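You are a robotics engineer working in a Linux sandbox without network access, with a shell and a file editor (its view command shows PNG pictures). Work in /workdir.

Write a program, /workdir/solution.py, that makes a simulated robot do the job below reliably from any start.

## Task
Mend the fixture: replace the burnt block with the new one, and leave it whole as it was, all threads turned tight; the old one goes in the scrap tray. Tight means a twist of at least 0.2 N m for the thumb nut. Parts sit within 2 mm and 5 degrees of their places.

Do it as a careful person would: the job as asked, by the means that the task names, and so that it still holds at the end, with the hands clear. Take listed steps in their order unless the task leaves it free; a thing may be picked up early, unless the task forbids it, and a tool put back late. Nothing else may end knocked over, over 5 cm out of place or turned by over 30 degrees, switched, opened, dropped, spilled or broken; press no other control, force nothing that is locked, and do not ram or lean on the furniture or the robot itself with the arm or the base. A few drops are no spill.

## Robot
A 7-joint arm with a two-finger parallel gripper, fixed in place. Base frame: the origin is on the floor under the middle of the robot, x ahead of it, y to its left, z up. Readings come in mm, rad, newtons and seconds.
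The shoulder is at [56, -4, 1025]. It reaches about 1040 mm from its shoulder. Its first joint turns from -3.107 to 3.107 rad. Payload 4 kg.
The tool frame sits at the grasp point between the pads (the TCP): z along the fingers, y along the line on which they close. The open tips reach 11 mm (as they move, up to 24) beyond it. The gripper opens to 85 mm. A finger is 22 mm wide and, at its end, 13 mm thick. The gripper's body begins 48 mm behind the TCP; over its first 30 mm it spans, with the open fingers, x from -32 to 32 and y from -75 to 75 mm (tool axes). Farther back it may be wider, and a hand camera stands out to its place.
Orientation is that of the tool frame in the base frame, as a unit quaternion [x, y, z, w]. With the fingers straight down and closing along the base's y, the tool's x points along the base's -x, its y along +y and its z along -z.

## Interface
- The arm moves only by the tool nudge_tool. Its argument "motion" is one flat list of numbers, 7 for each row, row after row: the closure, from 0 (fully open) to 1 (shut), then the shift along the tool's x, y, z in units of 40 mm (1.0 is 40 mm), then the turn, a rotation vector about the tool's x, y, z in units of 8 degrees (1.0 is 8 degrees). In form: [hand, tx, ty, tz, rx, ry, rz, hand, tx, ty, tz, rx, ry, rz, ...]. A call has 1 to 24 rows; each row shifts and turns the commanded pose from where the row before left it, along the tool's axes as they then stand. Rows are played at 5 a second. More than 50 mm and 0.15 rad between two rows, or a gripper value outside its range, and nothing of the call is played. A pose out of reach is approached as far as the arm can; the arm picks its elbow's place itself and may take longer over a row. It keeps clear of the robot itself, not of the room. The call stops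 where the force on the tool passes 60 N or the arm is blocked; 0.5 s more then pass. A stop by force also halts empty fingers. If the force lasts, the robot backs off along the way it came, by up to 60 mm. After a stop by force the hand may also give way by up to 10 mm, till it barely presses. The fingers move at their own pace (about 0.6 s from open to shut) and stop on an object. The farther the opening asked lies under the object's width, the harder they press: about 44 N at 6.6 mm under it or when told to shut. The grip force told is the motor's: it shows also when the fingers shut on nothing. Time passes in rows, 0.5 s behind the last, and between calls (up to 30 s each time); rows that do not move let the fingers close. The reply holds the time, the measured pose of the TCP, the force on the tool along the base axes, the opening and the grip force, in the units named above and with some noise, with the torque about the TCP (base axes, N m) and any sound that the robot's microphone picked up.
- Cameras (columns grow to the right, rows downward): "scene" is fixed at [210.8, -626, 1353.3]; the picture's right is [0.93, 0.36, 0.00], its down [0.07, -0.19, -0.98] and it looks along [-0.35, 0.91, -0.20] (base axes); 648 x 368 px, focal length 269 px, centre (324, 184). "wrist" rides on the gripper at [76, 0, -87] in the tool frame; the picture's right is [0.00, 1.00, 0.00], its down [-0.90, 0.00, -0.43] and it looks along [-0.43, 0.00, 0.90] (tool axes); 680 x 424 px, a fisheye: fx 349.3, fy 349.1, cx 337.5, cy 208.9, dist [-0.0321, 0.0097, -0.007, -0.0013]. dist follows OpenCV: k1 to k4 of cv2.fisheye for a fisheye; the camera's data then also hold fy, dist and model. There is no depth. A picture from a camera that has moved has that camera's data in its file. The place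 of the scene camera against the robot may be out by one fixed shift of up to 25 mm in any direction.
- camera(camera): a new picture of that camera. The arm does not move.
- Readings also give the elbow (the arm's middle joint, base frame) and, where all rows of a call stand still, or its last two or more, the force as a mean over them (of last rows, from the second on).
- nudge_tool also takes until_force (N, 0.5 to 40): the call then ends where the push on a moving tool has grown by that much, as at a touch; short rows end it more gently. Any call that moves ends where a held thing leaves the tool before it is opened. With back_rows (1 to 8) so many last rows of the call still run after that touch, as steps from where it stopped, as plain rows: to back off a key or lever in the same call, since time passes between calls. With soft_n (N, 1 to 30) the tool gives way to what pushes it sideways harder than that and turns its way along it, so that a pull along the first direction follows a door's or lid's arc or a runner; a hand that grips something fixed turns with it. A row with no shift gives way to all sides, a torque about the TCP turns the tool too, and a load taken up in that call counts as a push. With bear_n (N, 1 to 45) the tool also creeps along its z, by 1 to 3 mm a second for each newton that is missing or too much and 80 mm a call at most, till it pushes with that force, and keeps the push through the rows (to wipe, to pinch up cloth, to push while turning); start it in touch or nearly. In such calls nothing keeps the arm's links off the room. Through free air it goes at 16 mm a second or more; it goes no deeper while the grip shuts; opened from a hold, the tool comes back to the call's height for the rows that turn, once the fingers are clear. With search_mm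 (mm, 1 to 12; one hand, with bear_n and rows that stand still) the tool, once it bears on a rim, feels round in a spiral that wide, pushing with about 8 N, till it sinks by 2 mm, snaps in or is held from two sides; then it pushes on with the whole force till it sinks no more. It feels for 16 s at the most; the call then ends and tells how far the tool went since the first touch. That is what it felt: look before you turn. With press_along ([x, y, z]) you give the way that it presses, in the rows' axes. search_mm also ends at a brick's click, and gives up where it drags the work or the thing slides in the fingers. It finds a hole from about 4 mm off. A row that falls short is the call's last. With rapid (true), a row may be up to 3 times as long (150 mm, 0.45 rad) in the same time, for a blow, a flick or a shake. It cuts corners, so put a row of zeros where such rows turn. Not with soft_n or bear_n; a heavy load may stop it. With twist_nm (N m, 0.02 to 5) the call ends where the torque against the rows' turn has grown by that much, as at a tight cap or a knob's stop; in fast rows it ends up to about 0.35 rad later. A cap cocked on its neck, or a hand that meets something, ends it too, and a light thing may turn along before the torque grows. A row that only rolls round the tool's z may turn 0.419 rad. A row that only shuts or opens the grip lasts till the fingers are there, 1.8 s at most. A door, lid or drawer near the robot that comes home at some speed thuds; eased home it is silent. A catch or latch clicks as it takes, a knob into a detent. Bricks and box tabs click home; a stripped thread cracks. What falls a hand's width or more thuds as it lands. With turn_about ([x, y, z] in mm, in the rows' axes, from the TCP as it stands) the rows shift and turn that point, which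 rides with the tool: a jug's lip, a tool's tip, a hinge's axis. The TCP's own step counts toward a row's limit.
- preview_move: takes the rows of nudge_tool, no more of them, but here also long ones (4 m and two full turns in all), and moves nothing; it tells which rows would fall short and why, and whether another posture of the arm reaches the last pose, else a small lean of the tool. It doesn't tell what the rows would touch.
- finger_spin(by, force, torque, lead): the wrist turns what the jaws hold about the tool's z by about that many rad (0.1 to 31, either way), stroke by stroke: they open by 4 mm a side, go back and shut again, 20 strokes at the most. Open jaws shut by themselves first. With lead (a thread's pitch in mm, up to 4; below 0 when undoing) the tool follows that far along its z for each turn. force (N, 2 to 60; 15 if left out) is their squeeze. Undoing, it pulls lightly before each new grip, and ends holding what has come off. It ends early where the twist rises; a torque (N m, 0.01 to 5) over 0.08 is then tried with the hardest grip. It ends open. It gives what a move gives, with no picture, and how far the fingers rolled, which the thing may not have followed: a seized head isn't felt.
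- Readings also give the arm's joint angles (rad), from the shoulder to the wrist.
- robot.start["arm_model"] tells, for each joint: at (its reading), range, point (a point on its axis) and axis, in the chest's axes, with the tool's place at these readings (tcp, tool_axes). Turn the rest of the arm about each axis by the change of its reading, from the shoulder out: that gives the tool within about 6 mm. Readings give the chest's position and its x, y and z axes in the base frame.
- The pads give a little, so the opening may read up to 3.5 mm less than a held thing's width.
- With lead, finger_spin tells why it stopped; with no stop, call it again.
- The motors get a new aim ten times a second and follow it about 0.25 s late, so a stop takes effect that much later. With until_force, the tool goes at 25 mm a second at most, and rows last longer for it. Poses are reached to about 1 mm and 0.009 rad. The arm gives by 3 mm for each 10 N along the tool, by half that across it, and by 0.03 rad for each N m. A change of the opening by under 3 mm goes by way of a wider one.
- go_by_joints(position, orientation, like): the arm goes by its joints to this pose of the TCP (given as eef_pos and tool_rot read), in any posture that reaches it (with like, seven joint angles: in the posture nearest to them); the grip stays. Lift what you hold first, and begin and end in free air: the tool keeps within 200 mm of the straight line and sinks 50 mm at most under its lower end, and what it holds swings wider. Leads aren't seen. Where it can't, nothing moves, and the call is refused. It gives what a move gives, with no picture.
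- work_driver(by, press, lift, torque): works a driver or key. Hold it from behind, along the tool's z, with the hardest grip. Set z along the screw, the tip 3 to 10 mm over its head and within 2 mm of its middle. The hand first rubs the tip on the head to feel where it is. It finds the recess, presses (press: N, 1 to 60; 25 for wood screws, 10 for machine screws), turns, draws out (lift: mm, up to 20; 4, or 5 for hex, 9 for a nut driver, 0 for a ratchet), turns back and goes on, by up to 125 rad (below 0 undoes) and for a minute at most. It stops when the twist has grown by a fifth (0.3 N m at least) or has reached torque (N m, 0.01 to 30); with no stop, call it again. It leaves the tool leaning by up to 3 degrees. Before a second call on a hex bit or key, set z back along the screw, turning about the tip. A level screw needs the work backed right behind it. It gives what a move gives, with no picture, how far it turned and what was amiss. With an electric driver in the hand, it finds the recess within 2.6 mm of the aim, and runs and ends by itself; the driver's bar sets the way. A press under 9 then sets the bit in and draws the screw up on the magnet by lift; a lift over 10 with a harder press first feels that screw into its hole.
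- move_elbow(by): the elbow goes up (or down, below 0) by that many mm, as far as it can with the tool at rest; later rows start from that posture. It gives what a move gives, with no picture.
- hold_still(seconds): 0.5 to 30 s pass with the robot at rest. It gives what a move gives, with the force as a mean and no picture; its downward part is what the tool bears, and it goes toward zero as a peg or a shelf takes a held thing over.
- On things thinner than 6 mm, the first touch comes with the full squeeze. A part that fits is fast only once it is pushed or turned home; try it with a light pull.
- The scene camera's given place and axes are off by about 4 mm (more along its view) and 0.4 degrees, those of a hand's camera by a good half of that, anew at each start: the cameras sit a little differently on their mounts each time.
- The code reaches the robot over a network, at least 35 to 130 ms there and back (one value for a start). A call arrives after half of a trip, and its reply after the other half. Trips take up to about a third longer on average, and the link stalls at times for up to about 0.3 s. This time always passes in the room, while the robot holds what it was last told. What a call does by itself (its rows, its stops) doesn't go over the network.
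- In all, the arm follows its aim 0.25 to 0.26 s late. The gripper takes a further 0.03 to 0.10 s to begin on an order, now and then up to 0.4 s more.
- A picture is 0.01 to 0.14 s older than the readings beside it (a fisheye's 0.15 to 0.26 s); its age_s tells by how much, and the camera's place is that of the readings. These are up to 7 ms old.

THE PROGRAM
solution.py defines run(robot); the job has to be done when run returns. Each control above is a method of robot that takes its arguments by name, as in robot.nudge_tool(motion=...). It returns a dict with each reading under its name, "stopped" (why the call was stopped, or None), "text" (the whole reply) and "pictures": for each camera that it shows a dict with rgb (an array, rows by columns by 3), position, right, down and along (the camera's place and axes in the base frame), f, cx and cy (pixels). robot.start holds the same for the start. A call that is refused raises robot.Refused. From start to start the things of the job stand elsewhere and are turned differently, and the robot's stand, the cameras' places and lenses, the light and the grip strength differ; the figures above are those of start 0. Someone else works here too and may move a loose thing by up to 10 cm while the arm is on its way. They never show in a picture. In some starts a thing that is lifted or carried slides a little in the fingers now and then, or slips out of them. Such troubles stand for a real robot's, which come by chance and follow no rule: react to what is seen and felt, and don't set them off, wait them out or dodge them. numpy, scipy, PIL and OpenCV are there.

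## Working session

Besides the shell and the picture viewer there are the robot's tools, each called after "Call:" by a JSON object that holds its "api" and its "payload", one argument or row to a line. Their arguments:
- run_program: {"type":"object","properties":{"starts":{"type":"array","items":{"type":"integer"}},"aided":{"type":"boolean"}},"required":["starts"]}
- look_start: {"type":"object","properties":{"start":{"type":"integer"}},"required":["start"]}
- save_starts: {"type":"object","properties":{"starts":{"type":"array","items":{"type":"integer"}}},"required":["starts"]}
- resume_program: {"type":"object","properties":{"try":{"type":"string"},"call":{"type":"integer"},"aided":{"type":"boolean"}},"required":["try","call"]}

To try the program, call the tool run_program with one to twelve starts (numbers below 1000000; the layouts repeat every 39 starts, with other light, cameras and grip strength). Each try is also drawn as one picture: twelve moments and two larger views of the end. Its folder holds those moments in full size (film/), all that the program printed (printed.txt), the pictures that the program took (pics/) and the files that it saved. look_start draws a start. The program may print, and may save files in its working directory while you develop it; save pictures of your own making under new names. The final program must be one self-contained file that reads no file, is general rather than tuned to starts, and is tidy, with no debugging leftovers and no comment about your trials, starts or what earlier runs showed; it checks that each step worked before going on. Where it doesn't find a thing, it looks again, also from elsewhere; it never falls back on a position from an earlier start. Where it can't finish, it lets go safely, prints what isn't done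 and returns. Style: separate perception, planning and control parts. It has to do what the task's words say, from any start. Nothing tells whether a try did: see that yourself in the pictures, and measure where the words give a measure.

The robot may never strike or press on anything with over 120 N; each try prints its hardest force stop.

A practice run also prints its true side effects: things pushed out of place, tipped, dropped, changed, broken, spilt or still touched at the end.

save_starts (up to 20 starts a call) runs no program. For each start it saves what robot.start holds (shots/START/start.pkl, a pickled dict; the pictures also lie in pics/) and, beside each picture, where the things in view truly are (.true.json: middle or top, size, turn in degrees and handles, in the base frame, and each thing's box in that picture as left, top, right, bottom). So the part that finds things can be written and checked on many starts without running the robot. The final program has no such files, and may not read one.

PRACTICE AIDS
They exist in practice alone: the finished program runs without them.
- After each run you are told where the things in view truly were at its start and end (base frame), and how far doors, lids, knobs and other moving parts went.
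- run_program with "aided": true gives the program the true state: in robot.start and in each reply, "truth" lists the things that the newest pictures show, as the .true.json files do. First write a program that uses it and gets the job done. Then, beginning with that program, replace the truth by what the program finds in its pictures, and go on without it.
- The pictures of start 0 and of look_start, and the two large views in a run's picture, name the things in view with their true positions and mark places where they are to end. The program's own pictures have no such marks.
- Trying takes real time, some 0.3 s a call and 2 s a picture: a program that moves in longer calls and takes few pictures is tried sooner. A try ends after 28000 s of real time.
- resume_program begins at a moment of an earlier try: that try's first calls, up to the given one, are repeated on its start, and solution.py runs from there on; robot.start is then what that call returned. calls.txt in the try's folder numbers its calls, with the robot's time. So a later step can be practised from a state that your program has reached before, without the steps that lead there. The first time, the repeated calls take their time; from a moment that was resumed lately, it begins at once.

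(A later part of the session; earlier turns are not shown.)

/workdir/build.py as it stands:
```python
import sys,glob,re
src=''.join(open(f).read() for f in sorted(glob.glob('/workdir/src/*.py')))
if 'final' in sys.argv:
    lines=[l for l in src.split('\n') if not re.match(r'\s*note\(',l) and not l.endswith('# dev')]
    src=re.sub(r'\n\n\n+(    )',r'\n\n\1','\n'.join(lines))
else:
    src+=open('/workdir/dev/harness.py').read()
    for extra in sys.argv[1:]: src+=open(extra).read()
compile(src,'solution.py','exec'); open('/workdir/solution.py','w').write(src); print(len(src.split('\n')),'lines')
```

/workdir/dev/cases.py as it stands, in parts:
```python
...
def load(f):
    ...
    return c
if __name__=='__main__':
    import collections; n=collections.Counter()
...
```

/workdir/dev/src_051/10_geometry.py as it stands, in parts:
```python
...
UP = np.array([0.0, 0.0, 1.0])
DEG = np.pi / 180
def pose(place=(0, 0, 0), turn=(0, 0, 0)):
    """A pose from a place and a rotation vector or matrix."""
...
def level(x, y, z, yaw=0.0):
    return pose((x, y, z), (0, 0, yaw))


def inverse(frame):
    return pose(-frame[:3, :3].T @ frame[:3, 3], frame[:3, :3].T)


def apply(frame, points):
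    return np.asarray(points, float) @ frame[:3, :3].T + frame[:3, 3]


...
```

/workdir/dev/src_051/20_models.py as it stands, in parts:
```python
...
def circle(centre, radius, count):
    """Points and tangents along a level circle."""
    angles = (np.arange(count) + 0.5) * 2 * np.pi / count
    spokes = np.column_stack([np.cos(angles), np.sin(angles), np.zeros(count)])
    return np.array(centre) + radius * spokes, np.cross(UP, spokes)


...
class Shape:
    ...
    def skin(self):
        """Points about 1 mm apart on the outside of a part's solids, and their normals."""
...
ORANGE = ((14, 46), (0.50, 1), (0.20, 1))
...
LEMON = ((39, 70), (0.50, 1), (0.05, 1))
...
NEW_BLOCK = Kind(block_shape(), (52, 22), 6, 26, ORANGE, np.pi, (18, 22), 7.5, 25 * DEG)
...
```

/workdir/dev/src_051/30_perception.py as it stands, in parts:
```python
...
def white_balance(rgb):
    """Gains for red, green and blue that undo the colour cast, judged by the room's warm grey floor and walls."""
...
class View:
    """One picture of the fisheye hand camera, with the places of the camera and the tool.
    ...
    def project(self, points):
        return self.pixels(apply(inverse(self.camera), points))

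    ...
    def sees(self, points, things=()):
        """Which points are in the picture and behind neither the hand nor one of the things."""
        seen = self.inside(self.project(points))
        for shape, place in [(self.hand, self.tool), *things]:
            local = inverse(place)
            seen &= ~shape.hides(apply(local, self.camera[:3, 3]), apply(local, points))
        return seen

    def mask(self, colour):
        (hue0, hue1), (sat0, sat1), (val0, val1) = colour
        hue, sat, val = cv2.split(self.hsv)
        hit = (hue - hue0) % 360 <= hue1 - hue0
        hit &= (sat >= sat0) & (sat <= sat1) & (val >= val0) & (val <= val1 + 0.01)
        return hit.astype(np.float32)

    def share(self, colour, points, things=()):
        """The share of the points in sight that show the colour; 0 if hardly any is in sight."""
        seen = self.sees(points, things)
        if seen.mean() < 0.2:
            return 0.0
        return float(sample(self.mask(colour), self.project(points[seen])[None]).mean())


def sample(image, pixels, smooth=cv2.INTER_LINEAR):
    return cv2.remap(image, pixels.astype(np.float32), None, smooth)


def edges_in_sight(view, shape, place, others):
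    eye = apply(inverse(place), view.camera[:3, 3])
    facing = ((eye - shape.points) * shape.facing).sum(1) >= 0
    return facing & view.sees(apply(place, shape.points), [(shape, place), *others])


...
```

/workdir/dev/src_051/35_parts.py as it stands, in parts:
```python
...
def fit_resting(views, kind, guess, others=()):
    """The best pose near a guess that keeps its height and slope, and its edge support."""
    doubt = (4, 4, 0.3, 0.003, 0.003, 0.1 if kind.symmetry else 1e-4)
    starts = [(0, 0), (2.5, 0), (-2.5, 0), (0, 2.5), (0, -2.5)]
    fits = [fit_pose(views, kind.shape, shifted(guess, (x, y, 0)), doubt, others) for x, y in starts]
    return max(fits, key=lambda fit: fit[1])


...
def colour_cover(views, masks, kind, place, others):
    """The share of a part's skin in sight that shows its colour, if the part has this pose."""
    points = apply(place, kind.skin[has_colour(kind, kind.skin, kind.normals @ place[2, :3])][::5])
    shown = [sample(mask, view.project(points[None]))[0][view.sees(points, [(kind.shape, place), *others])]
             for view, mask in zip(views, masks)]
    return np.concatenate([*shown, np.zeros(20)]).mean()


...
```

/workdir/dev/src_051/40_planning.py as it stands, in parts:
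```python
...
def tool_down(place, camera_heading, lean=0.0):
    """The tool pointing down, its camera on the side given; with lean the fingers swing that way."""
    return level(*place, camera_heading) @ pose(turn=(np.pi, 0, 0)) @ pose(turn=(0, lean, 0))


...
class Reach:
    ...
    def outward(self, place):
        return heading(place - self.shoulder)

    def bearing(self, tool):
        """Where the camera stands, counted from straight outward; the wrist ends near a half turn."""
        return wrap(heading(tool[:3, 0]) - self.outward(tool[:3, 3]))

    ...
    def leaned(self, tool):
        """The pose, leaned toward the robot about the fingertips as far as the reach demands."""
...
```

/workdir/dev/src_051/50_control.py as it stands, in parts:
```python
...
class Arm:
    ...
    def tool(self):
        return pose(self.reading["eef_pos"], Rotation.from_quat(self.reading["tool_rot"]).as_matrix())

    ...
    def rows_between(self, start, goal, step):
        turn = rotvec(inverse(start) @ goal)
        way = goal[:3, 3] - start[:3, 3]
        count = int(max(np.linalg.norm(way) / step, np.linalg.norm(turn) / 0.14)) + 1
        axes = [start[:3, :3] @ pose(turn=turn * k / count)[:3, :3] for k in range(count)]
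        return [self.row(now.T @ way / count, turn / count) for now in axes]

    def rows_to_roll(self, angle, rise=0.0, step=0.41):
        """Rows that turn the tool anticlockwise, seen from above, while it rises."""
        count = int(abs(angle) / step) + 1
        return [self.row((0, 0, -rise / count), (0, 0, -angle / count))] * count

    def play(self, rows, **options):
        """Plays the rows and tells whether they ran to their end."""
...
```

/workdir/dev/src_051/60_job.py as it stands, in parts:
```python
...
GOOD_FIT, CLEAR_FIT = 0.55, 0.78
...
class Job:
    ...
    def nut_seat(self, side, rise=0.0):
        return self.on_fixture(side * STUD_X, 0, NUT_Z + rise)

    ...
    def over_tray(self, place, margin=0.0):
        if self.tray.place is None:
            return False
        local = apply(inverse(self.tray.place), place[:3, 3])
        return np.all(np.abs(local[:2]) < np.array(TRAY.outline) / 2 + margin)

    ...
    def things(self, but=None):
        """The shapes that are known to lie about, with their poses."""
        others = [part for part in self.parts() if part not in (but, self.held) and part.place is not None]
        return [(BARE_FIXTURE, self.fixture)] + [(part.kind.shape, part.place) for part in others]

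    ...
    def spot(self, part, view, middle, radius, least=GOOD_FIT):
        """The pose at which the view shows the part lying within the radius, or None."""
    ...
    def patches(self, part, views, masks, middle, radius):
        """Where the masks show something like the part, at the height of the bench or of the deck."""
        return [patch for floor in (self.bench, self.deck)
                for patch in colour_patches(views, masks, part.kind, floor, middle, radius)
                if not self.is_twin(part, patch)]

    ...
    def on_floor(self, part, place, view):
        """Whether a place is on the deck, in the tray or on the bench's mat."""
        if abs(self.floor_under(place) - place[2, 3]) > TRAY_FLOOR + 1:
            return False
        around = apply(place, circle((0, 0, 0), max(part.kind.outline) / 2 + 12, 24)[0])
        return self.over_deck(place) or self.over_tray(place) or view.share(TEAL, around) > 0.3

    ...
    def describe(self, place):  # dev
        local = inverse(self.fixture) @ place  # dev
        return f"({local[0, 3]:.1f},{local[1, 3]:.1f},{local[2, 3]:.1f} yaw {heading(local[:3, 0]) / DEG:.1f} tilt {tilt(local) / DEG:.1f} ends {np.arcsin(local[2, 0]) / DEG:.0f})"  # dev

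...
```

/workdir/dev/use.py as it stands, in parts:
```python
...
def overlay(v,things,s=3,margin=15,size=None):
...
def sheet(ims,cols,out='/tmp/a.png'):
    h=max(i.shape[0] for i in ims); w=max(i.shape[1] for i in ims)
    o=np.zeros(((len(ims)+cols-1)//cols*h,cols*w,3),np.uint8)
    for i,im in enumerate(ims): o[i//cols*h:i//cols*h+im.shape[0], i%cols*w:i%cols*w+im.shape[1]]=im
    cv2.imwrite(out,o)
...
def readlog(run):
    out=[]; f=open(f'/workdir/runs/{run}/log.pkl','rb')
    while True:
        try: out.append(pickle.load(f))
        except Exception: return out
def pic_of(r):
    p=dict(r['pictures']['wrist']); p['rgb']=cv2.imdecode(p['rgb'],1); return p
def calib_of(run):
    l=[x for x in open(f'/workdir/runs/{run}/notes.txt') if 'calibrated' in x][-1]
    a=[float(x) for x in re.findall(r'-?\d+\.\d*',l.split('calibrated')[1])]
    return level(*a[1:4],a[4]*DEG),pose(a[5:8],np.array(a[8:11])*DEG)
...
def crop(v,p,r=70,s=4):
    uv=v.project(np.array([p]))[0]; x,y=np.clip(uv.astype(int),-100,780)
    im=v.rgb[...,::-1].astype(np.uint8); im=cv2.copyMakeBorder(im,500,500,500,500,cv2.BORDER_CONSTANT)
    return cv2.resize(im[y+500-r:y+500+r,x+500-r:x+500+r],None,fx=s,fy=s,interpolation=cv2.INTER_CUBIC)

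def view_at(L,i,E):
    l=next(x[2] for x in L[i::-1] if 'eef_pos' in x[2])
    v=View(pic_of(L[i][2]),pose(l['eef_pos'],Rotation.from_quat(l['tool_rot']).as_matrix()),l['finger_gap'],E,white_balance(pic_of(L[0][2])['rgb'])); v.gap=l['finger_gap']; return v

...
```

```bash
cd /workdir && python3 - <<'E'
exec(open('/workdir/dev/use.py').read())
L=readlog('057_start786386'); m=L[0][2]['arm_model']; print(L[0][2]['joint angles'], L[0][2]['elbow'])
for n,k,r in L:
    if 'eef_pos' in r and n!='hold_still': print(n,np.array(r['eef_pos']),np.array(r['joint angles']),np.array(r['elbow']))
open('dev/p_view.py','w').write('''

# from just before a search view: the text of the move there
def _run(robot):
    start = dict(robot.hold_still(seconds=0.5))
    start["pictures"] = robot.camera(camera="wrist")["pictures"]
    start["arm_model"] = robot.start.get("arm_model") or %r
    robot.start = start
    job = Job(robot); arm = job.arm
    job.fixture = exactF([243, 426, 785])
    print(arm.reading["joint angles"], arm.reading["elbow"])
    middle = apply(job.fixture, (0, 50, 0))
    way = job.reach.outward(middle)
    goal = job.reach.leaned(tool_down(middle + 160 * UP - 20 * np.array([np.cos(way), np.sin(way), 0]), way, 35 * DEG))
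    roll = job.reach.bearing(goal) - arm.bearing
    rows = arm.rows_to_roll(roll) + arm.rows_between(arm.tool @ level(0, 0, 0, -roll), goal, 40)
    print("ROLL", roll, len(rows), arm.play(rows), arm.reading["text"])
    try:
        r = robot.go_by_joints(position=goal[:3, 3].tolist(), like=arm.reading["joint angles"], orientation=Rotation.from_matrix(goal[:3, :3]).as_quat().tolist())
        print("JOINTS", r["text"])
    except robot.Refused as e:
        print("REFUSED", e)
def exactF(c):
    U=np.array([1,-1,0])/2**.5; V=np.array([1,1,0])/2**.5; c=np.array(c,float)
    p=(round((c@U+130)/50)*50-130)*U+(round((c@V-523)/50)*50+523)*V
    return level(p[0],p[1],785,-45*DEG)
''' % (m,))
E
python3 build.py dev/p_view.py
```

```text
[0.077, 0.363, -0.625, 1.473, 0.213, 1.375, 2.429] [207.2, 5.7, 1418.1]
start [ 435.4  211.1 1050. ] [ 0.08  0.36 -0.62  1.47  0.21  1.38  2.43] [ 207.2    5.7 1418.1]
go_by_joints [ 275.   372.4 1099.7] [-1.13 -0.96 -0.84  1.9  -1.25  1.73  1.2 ] [ -97.   310.5 1263.6]
go_by_joints [ 303.9  378.7 1100. ] [-1.17 -0.92 -0.93  1.85 -1.25  1.65  1.13] [ -79.8  307.  1276.6]
nudge_tool [262.3 436.2 948.6] [-1.34 -1.13 -1.37  1.5  -1.13  1.78  0.92] [ -37.7  369.1 1196.4]
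nudge_tool [274.  469.3 872.1] [-1.38 -1.28 -1.44  1.49 -1.28  1.72 -1.02] [ -27.2  395.2 1140.6]
nudge_tool [277.2 464.6 869. ] [-1.65 -0.74 -2.44  1.51 -0.52  1.08  0.47] [  64.9  289.8 1331.4]
nudge_tool [250.4 410.8 859.8] [-1.6  -0.46 -2.52  2.2  -1.27  0.33  1.29] [  48.8  193.2 1400. ]
nudge_tool [303.7 445.3 861.6] [-2.16 -0.72 -2.8   1.57 -0.72  1.13  2.23] [ 201.9  240.8 1337.5]
nudge_tool [281.7 464.3 871.2] [-1.7  -0.72 -2.52  1.51 -0.47  1.05  1.83] [  78.2  281.5 1337.3]
1818 lines
```

Call:
{"api": "resume_program", "payload": {
  "try": "056_start786386",
  "call": 33,
  "aided": true
}}

```text
start 786386: the program ran to its end; ended at 49 s after 4 calls; force stops 0; side effects: none; picture: runs/058_start786386/film.png
truly, at the start (base frame, mm): new block middle [404.0, 386.0, 763.0], turned -160.0 degrees; clamp plate middle [243.0, 426.0, 795.0], turned -45.0 degrees; thumb nut middle [210.0, 459.0, 807.0], turned -45.0 degrees; thumb nut middle [275.0, 394.0, 807.0], turned -45.0 degrees; burnt block middle [243.0, 426.0, 798.0], turned -45.0 degrees; scrap tray top [509.0, 227.0, 754.0], turned -53.0 degrees; scrap tray middle [509.0, 227.0, 765.0], turned -53.0 degrees
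truly, at the end (base frame, mm): new block middle [404.0, 386.0, 763.0], turned -160.0 degrees; clamp plate middle [243.0, 426.0, 795.0], turned -45.0 degrees; thumb nut middle [210.0, 459.0, 807.0], turned -45.0 degrees; thumb nut middle [275.0, 394.0, 807.0], turned -45.0 degrees; burnt block middle [243.0, 426.0, 798.0], turned -45.0 degrees; scrap tray top [509.0, 227.0, 754.0], turned -53.0 degrees; scrap tray middle [509.0, 227.0, 765.0], turned -53.0 degrees; leaflet middle [10.0, 785.0, 883.0], turned -34.0 degrees
[-1.089, -1.36, -1.288, 1.351, -0.888, 1.576, -0.993] [-139.6, 359.2, 1106.8]
ROLL 1.6031935751575443 11 False t: 48.4
eef_pos: [267.5, 448.8, 944.2]
tool_rot: [0.816, 0.521, 0.239, -0.073]
wrist_force: [0.0, -0.2, 0.2]
moment: [0.02, -0.01, 0.02]
finger_gap: 85.2
grip_force: 0.0
joint angles: [-1.021, -0.677, -1.731, 1.997, -1.091, 0.716, 0.958]
elbow: [-94.0, 226.0, 1349.4]
out of reach, approached as far as the arm can: row 10 (row 10: the arm would meet the robot's body; short by 2.0 mm and 0.07 rad)
joints allow a turn about the tool's z of: [4.189, 0.0]
chest position: [0.1, -0.0, 1024.8]
chest axes: [[1.0, 0.0, 0.0], [0.0, 1.0, 0.0], [0.0, 0.0, 1.0]]
REFUSED it found no way there; nothing moved
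```

```bash
cd /workdir && cat > dev/reach_events.py <<'E'
exec(open('/workdir/dev/use.py').read())
from multiprocessing import Pool
def one(d):
    run=d.split('/')[-1]; out=[]
    if not os.path.exists(d+'/log.pkl'): return run,0,out
    L=readlog(run); N=open(d+'/notes.txt').read().split('\n')
    steps=[(int(l[1:l.index(']')]),l.split('STEP')[1]) for l in N if '] STEP' in l]
    for i,(n,k,r) in enumerate(L):
        t=r.get('text','')
        if 'out of reach' in t:
            why=[l for l in t.split('\n') if 'out of reach' in l][0].split('can:')[-1][:150]
            st=([s for j,s in steps if j<=i] or ['?'])[-1]
            q=Rotation.from_quat(r['tool_rot']).as_matrix()
            out.append(f"{i} {st[:34]} pos {np.array(r['eef_pos']).round()} tilt {np.degrees(np.arccos(-q[2,2])):.0f} elbow {np.array(r['elbow']).round()} next {L[i+1][0] if i+1<len(L) else None} {why}")
    return run,len(L),out
ds=sorted(d for p in sys.argv[1:] for d in glob.glob('/workdir/runs/'+p+'_*'))
n=0
for run,c,out in Pool(4).imap(one,ds):
    n+=c>0
    for o in out[:4]: print(run,o)
print(n,'logged runs')
E
nproc; python3 dev/reach_events.py '03[1-9]' '04*' '05*'
```

```text
2
031_start1007 4  find the fixture, the new block a pos [  96.  450. 1099.] tilt 1 elbow [  55.  133. 1425.] next hold_still  row 6 (row 6: the arm would meet the robot's body; short by 7.0 mm and 0.122 rad)
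031_start1007 7  find the fixture, the new block a pos [  96.  450. 1099.] tilt 1 elbow [  55.  133. 1425.] next hold_still  row 1 (row 1: the arm would meet the robot's body; short by 36.0 mm and 0.105 rad)
031_start1007 10  find the fixture, the new block a pos [  96.  450. 1099.] tilt 1 elbow [  55.  133. 1425.] next hold_still  row 1 (row 1: the arm would meet the robot's body; short by 35.0 mm and 0.105 rad)
031_start1007 13  find the fixture, the new block a pos [  96.  450. 1099.] tilt 1 elbow [  55.  133. 1425.] next hold_still  row 1 (row 1: the arm would meet the robot's body; short by 37.0 mm and 0.105 rad)
032_start1007 2 ? pos [  96.  450. 1100.] tilt 1 elbow [  58.  132. 1422.] next nudge_tool  row 6 (row 6: the arm would meet the robot's body; short by 9.0 mm and 0.105 rad)
032_start1007 7 ? pos [  96.  449. 1101.] tilt 1 elbow [  53.  133. 1425.] next move_elbow  row 6 (row 6: the arm would meet the robot's body; short by 10.0 mm and 0.122 rad)
032_start1007 8 ? pos [  96.  449. 1101.] tilt 1 elbow [  53.  133. 1425.] next nudge_tool  row 1
032_start1007 9 ? pos [  96.  449. 1101.] tilt 1 elbow [  53.  133. 1425.] next go_by_joints  row 1 (row 1: the arm would meet the robot's body; short by 12.0 mm and 0.14 rad)
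041_start1007 4  find the fixture, the new block a pos [  96.  450. 1100.] tilt 1 elbow [  56.  132. 1425.] next go_by_joints  row 6 (row 6: the arm would meet the robot's body; short by 7.0 mm and 0.122 rad)
058_start786386 3 ? pos [268. 449. 944.] tilt 29 elbow [ -94.  226. 1349.] next None  row 10 (row 10: the arm would meet the robot's body; short by 2.0 mm and 0.07 rad)
132 logged runs
```

```bash
cd /workdir && cat > dev/survey_views.py <<'E'
exec(open('/workdir/dev/use.py').read())
from multiprocessing import Pool
def note(*a): pass
class R: pass
def one(d):
    run=d.split('/')[-1]
    try:
        N=open(d+'/notes.txt').read().split('\n'); c=next(int(l[1:l.index(']')]) for l in N if 'calibrated' in l)
    except Exception: return None
    f=open(d+'/log.pkl','rb'); L=[pickle.load(f) for _ in range(c+1)]
    F,E=calib_of(run); cams=[i for i,x in enumerate(L) if x[0]=='camera']
    T={}
    for x in L:
        for t in x[2].get('truth',[]) or []:
            if 'centre' in t: T.setdefault(t['name'],t)
    if 'scrap tray' not in T or 'new block' not in T: return None
    r=R(); r.start=dict(L[0][2]); r.start['pictures']={'wrist':pic_of(L[0][2])}
    job=Job(r); job.fixture=F
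    for side,nut in job.nuts.items(): nut.place=job.nut_seat(side)
    job.plate.place=job.plate_seat; job.old_block.place=F
    V=[view_at(L,i,E) for i in (cams[0],cams[-8],cams[-7],cams[-6])]
    out=[]
    for part,name in ((job.tray,'scrap tray'),(job.new_block,'new block')):
        tc=np.array(T[name]['centre']); e=[]
        for v in V:
            p=job.spot(part,v,F[:3,3],520,CLEAR_FIT)
            e.append(np.nan if p is None else np.hypot(*(p[:2,3]-tc[:2])))
        part.place=level(tc[0],tc[1],750,T[name]['yaw']*DEG)
        out.append((apply(inverse(F),tc)[:2],np.array(e)))
    return run,out
ds=sorted(d for p in sys.argv[1:] for d in glob.glob('/workdir/runs/'+p+'_*'))
res=[x for x in Pool(2).map(one,ds) if x]
pickle.dump(res,open('/tmp/sv.pkl','wb'))
for k,name in enumerate(('tray','block')):
    A=np.array([o[k][1] for _,o in res]); P=np.array([o[k][0] for _,o in res])
    print(name,len(A),'local range',P.min(0),P.max(0),'\n found (start, first overview, overview, first calibration view)',(~np.isnan(A)).sum(0),'max err',np.nanmax(A,0))
    for (run,o) in res:
        if np.isnan(o[k][1][2]) or np.nanmax(o[k][1])>12: print('  ',run,o[k][0],o[k][1])
E
time python3 dev/survey_views.py '04[1-9]' '05[1-7]'
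```

```text
tray 106 local range [183.48  33.21] [338.53 134.29] 
 found (start, first overview, overview, first calibration view) [ 65 104 105 106] max err [10.34  9.77  7.05 25.07]
   041_start2138 [225.88  65.25] [  nan  3.27  3.26 17.6 ]
   043_start2148 [338.3  114.98] [  nan  3.57  6.45 23.69]
   045_start2138 [225.81  65.29] [  nan  3.22  3.24 17.58]
   049_start2138 [225.89  65.35] [  nan  6.1   3.19 14.94]
   049_start950696 [226.42  65.8 ] [ 4.83  1.19  3.62 17.79]
   051_start2148 [338.53 114.13] [  nan  3.52  6.42 25.07]
   052_start575048 [225.13  65.62] [ 5.21  2.4   1.56 14.31]
   053_start103184 [330.32  47.29] [ nan 1.53  nan 1.53]
   053_start173977 [322.9   33.21] [ 1.52  4.85  4.85 23.29]
   053_start359768 [224.57  64.74] [ 3.06  1.91  3.06 14.45]
   053_start697864 [322.65  34.7 ] [ 1.63   nan  4.79 23.11]
   053_start889310 [225.63  65.91] [ 4.99  3.69  1.99 14.28]
block 106 local range [-139.52  -49.04] [198.62 146.28] 
 found (start, first overview, overview, first calibration view) [ 80 106 106  83] max err [  3.61 294.9    2.71   1.83]
   044_start31 [132.87 -31.18] [  1.32 294.9    0.82   1.11]
real	4m12.813s
user	7m47.901s
sys	0m19.403s
```

```bash
cd /workdir && python3 - <<'E'
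exec(open('/workdir/dev/use.py').read())
class R: pass
run='044_start31'; d='runs/'+run
N=open(d+'/notes.txt').read().split('\n'); c=next(int(l[1:l.index(']')]) for l in N if 'calibrated' in l)
f=open(d+'/log.pkl','rb'); L=[pickle.load(f) for _ in range(c+1)]
F,E=calib_of(run); cams=[i for i,x in enumerate(L) if x[0]=='camera']
r=R(); r.start=dict(L[0][2]); r.start['pictures']={'wrist':pic_of(L[0][2])}
job=Job(r); job.fixture=F
for side,nut in job.nuts.items(): nut.place=job.nut_seat(side)
job.plate.place=job.plate_seat; job.old_block.place=F
v=view_at(L,cams[-8],E); job.tray.place=job.spot(job.tray,v,F[:3,3],520)
p=job.spot(job.new_block,v,F[:3,3],520,CLEAR_FIT); print(p[:3,3], job.describe(p))
a=overlay(v,[(NEW_BLOCK.shape,p)],2,None); b=crop(v,p[:3,3],40,8)
sheet([a,b],2)
E
```

```text
spot new block [(0.85, '(133.2,-31.0,-35.0 yaw 172.6 tilt 0.0 ends 0)'), (0.85, '(300.5,219.9,-35.0 yaw 67.3 tilt 0.0 ends -0)')]
[610.85 581.91 749.69] (300.5,219.9,-35.0 yaw 67.3 tilt 0.0 ends -0)
```

View /tmp/a.png

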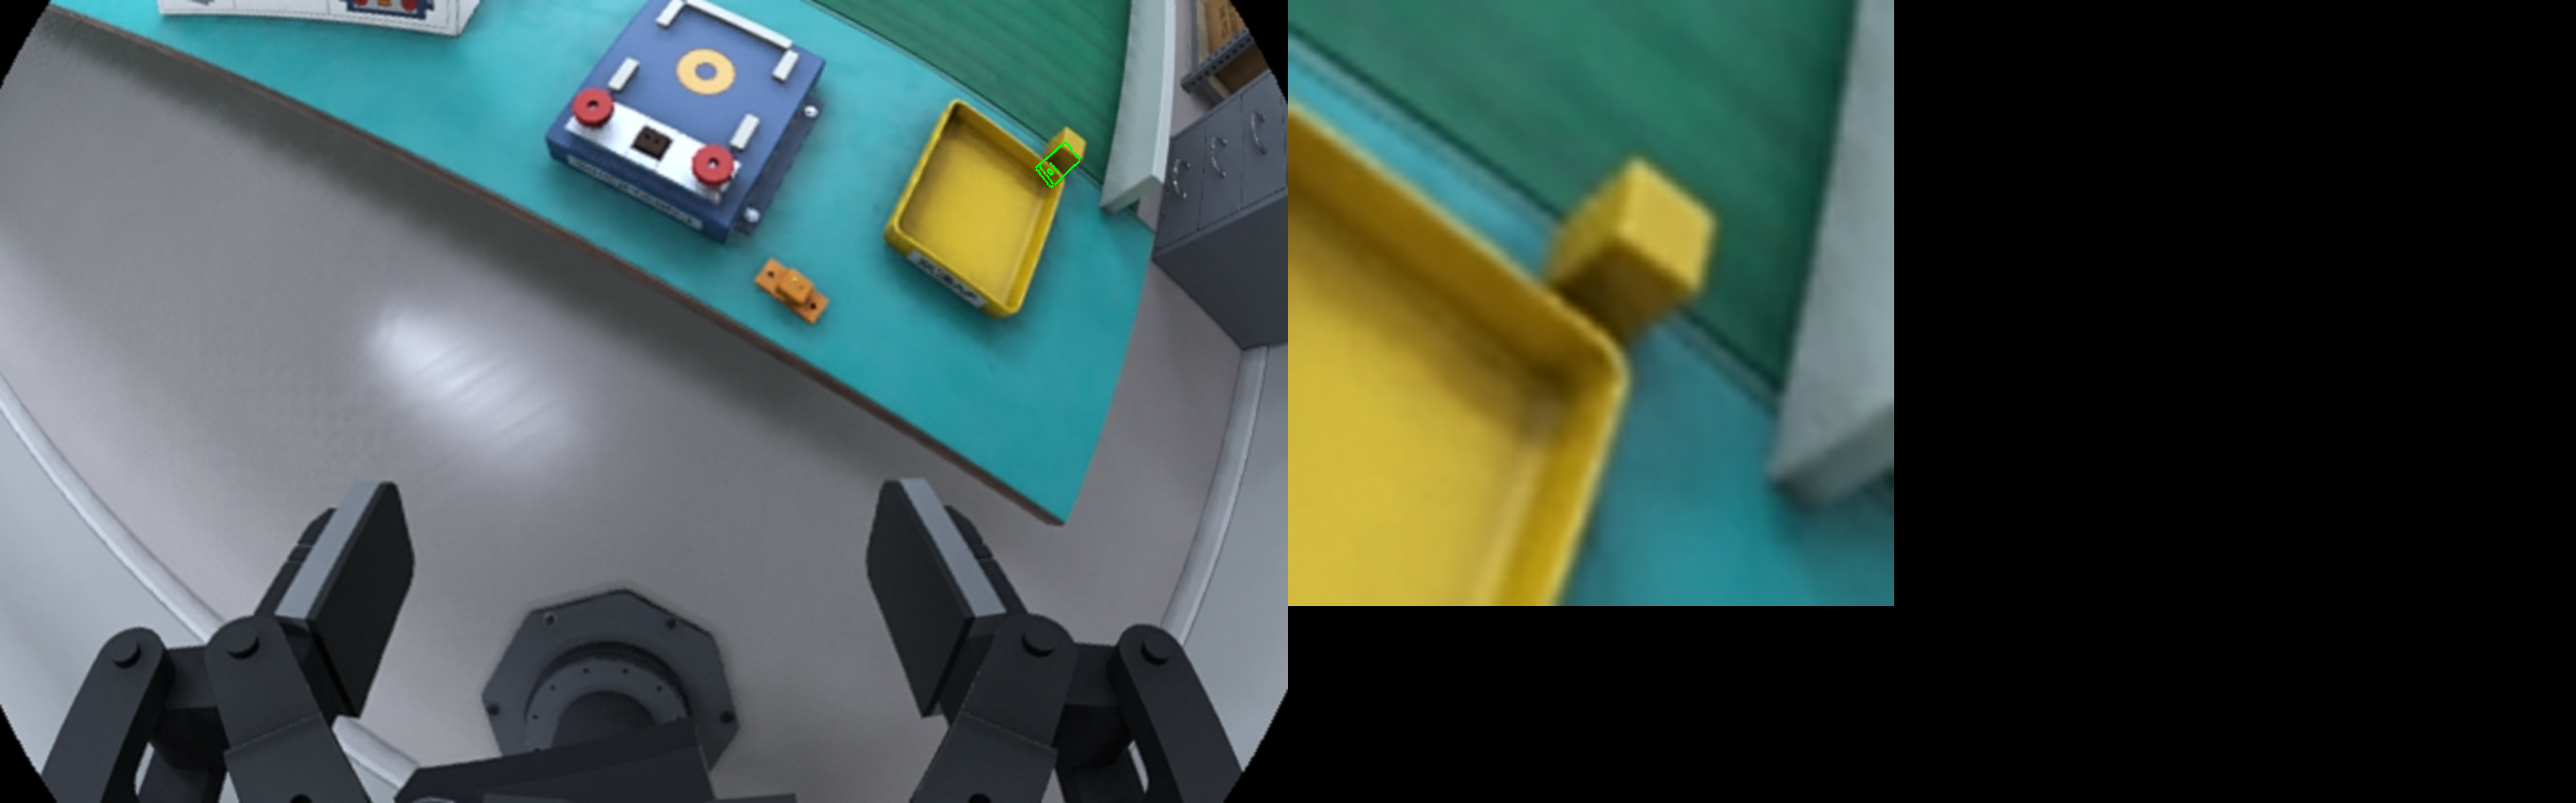

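```bash
cd /workdir && cat > dev/block_cands.py <<'E'
exec(open('/workdir/dev/use.py').read())
from multiprocessing import Pool
def note(*a): pass
class R: pass
def load(d):
    run=d.split('/')[-1]
    try:
        N=open(d+'/notes.txt').read().split('\n'); c=next(int(l[1:l.index(']')]) for l in N if 'calibrated' in l)
        f=open(d+'/log.pkl','rb'); L=[pickle.load(f) for _ in range(c+1)]
    except Exception: return None
    F,E=calib_of(run); cams=[i for i,x in enumerate(L) if x[0]=='camera']
    T={}
    for x in L:
        for t in x[2].get('truth',[]) or []:
            if 'centre' in t: T.setdefault(t['name'],t)
    if 'scrap tray' not in T or 'new block' not in T: return None
    r=R(); r.start=dict(L[0][2]); r.start['pictures']={'wrist':pic_of(L[0][2])}
    job=Job(r); job.fixture=F
    for side,nut in job.nuts.items(): nut.place=job.nut_seat(side)
    job.plate.place=job.plate_seat; job.old_block.place=F
    return run,job,T,[view_at(L,i,E) for i in (cams[0],cams[-8],cams[-7],cams[-6])]
def hue_of(v,pts,things=()):
    s=v.sees(pts,things)
    if s.sum()<5: return np.nan
    h=sample(v.hsv,v.project(pts[s])[None],cv2.INTER_NEAREST)[0]; h=h[h[:,1]>0.45,0]
    return np.median((h+60)%360-60) if len(h) else np.nan
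def one(d):
    x=load(d)
    if not x: return []
    run,job,T,V=x; F=job.fixture; t=T['scrap tray']; job.tray.place=level(*t['centre'][:2],750,t['yaw']*DEG)
    part=job.new_block; out=[]; others=job.things(but=part)
    for k,v in enumerate(V):
        m=v.mask(ORANGE)
        for patch in job.patches(part,[v],[m],F[:3,3],520):
            if not job.on_floor(part,patch,v) or job.over_tray(patch,8): continue
            p,s=fit_resting([v],NEW_BLOCK,patch,others)
            if s<0.3: continue
            pts=apply(p,NEW_BLOCK.skin[::5]); th=[(NEW_BLOCK.shape,p),*others]
            out.append(dict(run=run,k=k,err=np.hypot(*(p[:2,3]-T['new block']['centre'][:2])),s=s,local=apply(inverse(F),p[:3,3]),
              cover=colour_cover([v],[m],NEW_BLOCK,p,others),lemon=v.share(LEMON,pts,th),hue=hue_of(v,pts,th),
              tray=hue_of(v,apply(job.tray.place,np.mgrid[-40:41:10,-50:51:10,4:5].reshape(3,-1).T)),
              n=edges_in_sight(v,NEW_BLOCK.shape,p,others).sum(),dist=np.linalg.norm(v.camera[:3,3]-p[:3,3])))
    return out
if __name__=='__main__':
    ds=sorted(d for p in sys.argv[1:] for d in glob.glob('/workdir/runs/'+p+'_*'))
    res=sum(Pool(2).map(one,ds),[]); pickle.dump(res,open('/tmp/bc.pkl','wb'))
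E
time python3 dev/block_cands.py '03[1-9]' '04[1-9]' '05[1-7]' && python3 - <<'E'
import pickle,numpy as np
np.set_printoptions(suppress=True,precision=2,linewidth=170)
R=pickle.load(open('/tmp/bc.pkl','rb'))
T=[r for r in R if r['err']<6]; Fa=[r for r in R if r['err']>=6]
for key in ('s','cover','lemon','hue','tray','n','dist'): print(key,np.nanpercentile([r[key] for r in T],[0,1,5,50,95,99,100]))
print('tray-hue',np.nanpercentile([r['tray']-r['hue'] for r in T],[0,1,5,50,95,99,100]))
print(len(T),len(Fa))
for r in sorted(Fa,key=lambda r:-r['s'])[:45]: print(r['run'],r['k'],r['local'].round(),*(f"{k} {r[k]:.2f}" for k in ('err','s','cover','lemon','hue','tray','n','dist')))
E
```

```text
s [0.68 0.73 0.79 0.92 0.99 1.   1.  ]
cover [0.38 0.5  0.59 0.71 0.81 0.83 0.84]
lemon [0.   0.   0.   0.   0.03 0.05 0.14]
hue [27.44 28.01 28.48 30.26 32.43 33.44 35.52]
tray [42.78 43.08 43.75 46.31 48.88 51.25 52.8 ]
n [ 31.    51.12 121.   141.   179.   186.   186.  ]
dist [327.3  330.25 336.34 483.25 576.06 647.96 668.54]
tray-hue [11.7  13.09 14.21 15.88 17.66 19.07 20.78]
427 18
044_start31 1 [293. 216. -35.] err 294.90 s 0.89 cover 0.49 lemon 0.85 hue 45.13 tray 46.25 n 52.00 dist 643.76
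044_start31 2 [297. 213. -35.] err 293.98 s 0.88 cover 0.65 lemon 0.87 hue 43.85 tray 46.67 n 78.00 dist 591.62
052_start228440 0 [295. 231. -35.] err 305.84 s 0.62 cover 0.54 lemon 0.90 hue 45.42 tray 44.55 n 168.00 dist 526.36
051_start2005 0 [295. 233. -35.] err 207.41 s 0.60 cover 0.52 lemon 0.83 hue 45.12 tray 45.10 n 168.00 dist 515.45
049_start2144 1 [309. 237. -35.] err 169.69 s 0.57 cover 0.68 lemon 0.91 hue 44.77 tray 43.96 n 125.00 dist 642.95
043_start2144 2 [304. 234. -35.] err 164.51 s 0.56 cover 0.66 lemon 0.88 hue 44.55 tray 43.75 n 141.00 dist 590.23
049_start2144 2 [305. 233. -35.] err 164.56 s 0.56 cover 0.67 lemon 0.88 hue 44.68 tray 43.73 n 141.00 dist 589.97
043_start2144 1 [308. 235. -35.] err 167.66 s 0.54 cover 0.67 lemon 0.89 hue 44.55 tray 43.83 n 124.00 dist 641.77
053_start693114 2 [303. 232. -35.] err 306.48 s 0.52 cover 0.62 lemon 0.87 hue 45.01 tray 44.30 n 131.00 dist 569.16
031_start1002 0 [292. 233. -35.] err 285.01 s 0.51 cover 0.60 lemon 0.88 hue 45.03 tray 46.04 n 138.00 dist 453.32
053_start693114 1 [307. 236. -35.] err 312.13 s 0.46 cover 0.57 lemon 0.90 hue 45.45 tray 44.52 n 124.00 dist 625.53
043_start2148 1 [312. 234. -35.] err 202.25 s 0.46 cover 0.53 lemon 0.84 hue 43.96 tray 43.45 n 122.00 dist 639.54
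045_start2133 2 [307. 234. -35.] err 295.92 s 0.43 cover 0.57 lemon 0.80 hue 45.05 tray 45.62 n 132.00 dist 569.53
031_start1003 2 [305. 230. -35.] err 193.86 s 0.39 cover 0.54 lemon 0.86 hue 45.18 tray 44.09 n 130.00 dist 585.60
051_start2005 1 [306. 232. -35.] err 214.99 s 0.39 cover 0.51 lemon 0.86 hue 45.62 tray 45.13 n 130.00 dist 582.32
031_start1003 1 [314. 233. -35.] err 203.10 s 0.38 cover 0.58 lemon 0.84 hue 44.97 tray 44.23 n 119.00 dist 691.72
045_start2133 1 [309. 227. -35.] err 292.14 s 0.37 cover 0.56 lemon 0.75 hue 45.21 tray 45.65 n 122.00 dist 618.17
041_start1005 3 [394. 163. -35.] err 290.85 s 0.31 cover 0.82 lemon 0.00 hue 42.19 tray 43.75 n 54.00 dist 514.68
real	4m7.676s
user	7m43.134s
sys	0m21.521s
```

```bash
cd /workdir && cat > dev/block_hue.py <<'E'
exec(open('/workdir/dev/use.py').read())
from multiprocessing import Pool
def one(d):
    run=d.split('/')[-1]; out=[]
    try: L=readlog(run); F,E=calib_of(run)
    except Exception: return out
    gains=white_balance(pic_of(L[0][2])['rgb'])
    for i,(n,k,r) in enumerate(L):
        if n!='camera': continue
        t=[t for t in r.get('truth',[]) or [] if t['name']=='new block' and 'centre' in t]
        if not t: continue
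        c=np.array(t[0]['centre'])
        if min(abs(c[2]-763),abs(c[2]-798))>1.5: continue
        l=next(x[2] for x in L[i::-1] if 'eef_pos' in x[2]); tool=pose(l['eef_pos'],Rotation.from_quat(l['tool_rot']).as_matrix())
        if np.linalg.norm(tool[:3,3]-c)>150: continue
        v=View(pic_of(r),tool,l['finger_gap'],E,gains); p=level(c[0],c[1],c[2]-13,t[0]['yaw']*DEG)
        top=apply(p,circle((0,0,19),7,16)[0]); pts=apply(p,NEW_BLOCK.skin[::5]); s=v.sees(pts,[(NEW_BLOCK.shape,p)])
        if s.sum()<30: continue
        h=sample(v.hsv,v.project(pts[s])[None],cv2.INTER_NEAREST)[0]; h=h[(h[:,1]>0.5)&(h[:,0]>14)&(h[:,0]<70),0]
        if len(h)<15: continue
        out.append((run,i,np.median(h),(h>39).mean(),(h>41).mean(),v.share(ORANGE,top),v.share(((14,40),*ORANGE[1:]),top)))
    return out
ds=sorted(d for p in sys.argv[1:] for d in glob.glob('/workdir/runs/'+p+'_*'))
res=sum(Pool(2).map(one,ds),[])
A=np.array([r[2:] for r in res]); print(len(A)); print(np.percentile(A,[0,1,5,50,95,99,100],axis=0))
for r in sorted(res,key=lambda r:-r[3])[:15]: print(r[:2],np.array(r[2:]))
E
time python3 dev/block_hue.py '04[1-9]' '05[1-3]'; cat dev/eval_cases.py | head -40
```

```text
2089
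[[23.26  0.    0.    0.    0.  ]
 [24.35  0.    0.    0.    0.  ]
 [25.58  0.    0.    0.    0.  ]
 [28.53  0.    0.    1.    1.  ]
 [32.11  0.03  0.02  1.    1.  ]
 [33.72  0.1   0.05  1.    1.  ]
 [36.44  0.41  0.25  1.    1.  ]]
('041_start2084', 454) [35.59  0.41  0.23  1.    0.17]
('052_start677134', 201) [36.23  0.38  0.19  0.96  0.31]
('052_start575048', 86) [36.2   0.36  0.25  0.94  0.19]
('053_start697864', 190) [35.45  0.31  0.14  1.    0.72]
('053_start697864', 350) [33.47  0.29  0.07  1.    0.48]
('052_start677134', 384) [33.56  0.23  0.09  1.    0.77]
('053_start697864', 442) [35.09  0.22  0.07  1.    0.77]
('041_start2089', 473) [36.44  0.2   0.02  1.    1.  ]
('044_start2084', 450) [32.29  0.18  0.1   1.    0.77]
('051_start2005', 134) [29.27  0.15  0.09  0.    0.  ]
('051_start2038', 430) [32.45  0.14  0.06  1.    0.7 ]
('053_start697864', 445) [33.3   0.13  0.04  1.    0.78]
('053_start359768', 89) [32.11  0.13  0.06  1.    0.62]
('052_start575048', 205) [31.63  0.12  0.05  1.    1.  ]
('043_start2144', 197) [25.75  0.12  0.12  0.    0.  ]
exec(open('/workdir/dev/cases.py').read().split("if __name__")[0])
part_i,parts=int(sys.argv[1]),int(sys.argv[2]); pat=sys.argv[3] if len(sys.argv)>3 else ''
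_fl=find_lying
for f in sorted(glob.glob('/workdir/dev/cases/*.pkl'))[::-1][part_i::parts]:
    c=pickle.load(open(f,'rb'))
    if not re.search(pat,f+c['name']): continue
    c=load(f); job,part=c['job'],c['part']; out=[]; tries=[]
    def note(*a):
        if a[0]=='lying': out.append(a)
    def err(p): return np.linalg.norm(apply(p,(0,0,part.kind.top/2))-c['true']['centre']) if c['true'] else 999
    def find_lying(*a):
        p,s=_fl(*a); tries.append(f"e{err(p):.0f} t{tilt(p)/DEG:.0f} s{s:.2f}"); return p,s
    t=time.time(); p=job.make_out(part,c['views'],level(*c['middle']))
    tt=c['true']['tilt'] if c['true'] else -1
    if part.kind is PLATE: tt=min(tt,180-tt)
    v='NONE' if p is None else 'ok' if err(p)<3 and abs(tilt(p)/DEG-tt)<8 else 'WRONG'
    print(v,f[-20:-4],part.name,f"off {c['off']:.0f} tilt {tt} {time.time()-t:.0f}s |",' | '.join(tries),flush=True)
real	0m46.675s
user	1m23.479s
sys	0m2.856s
```

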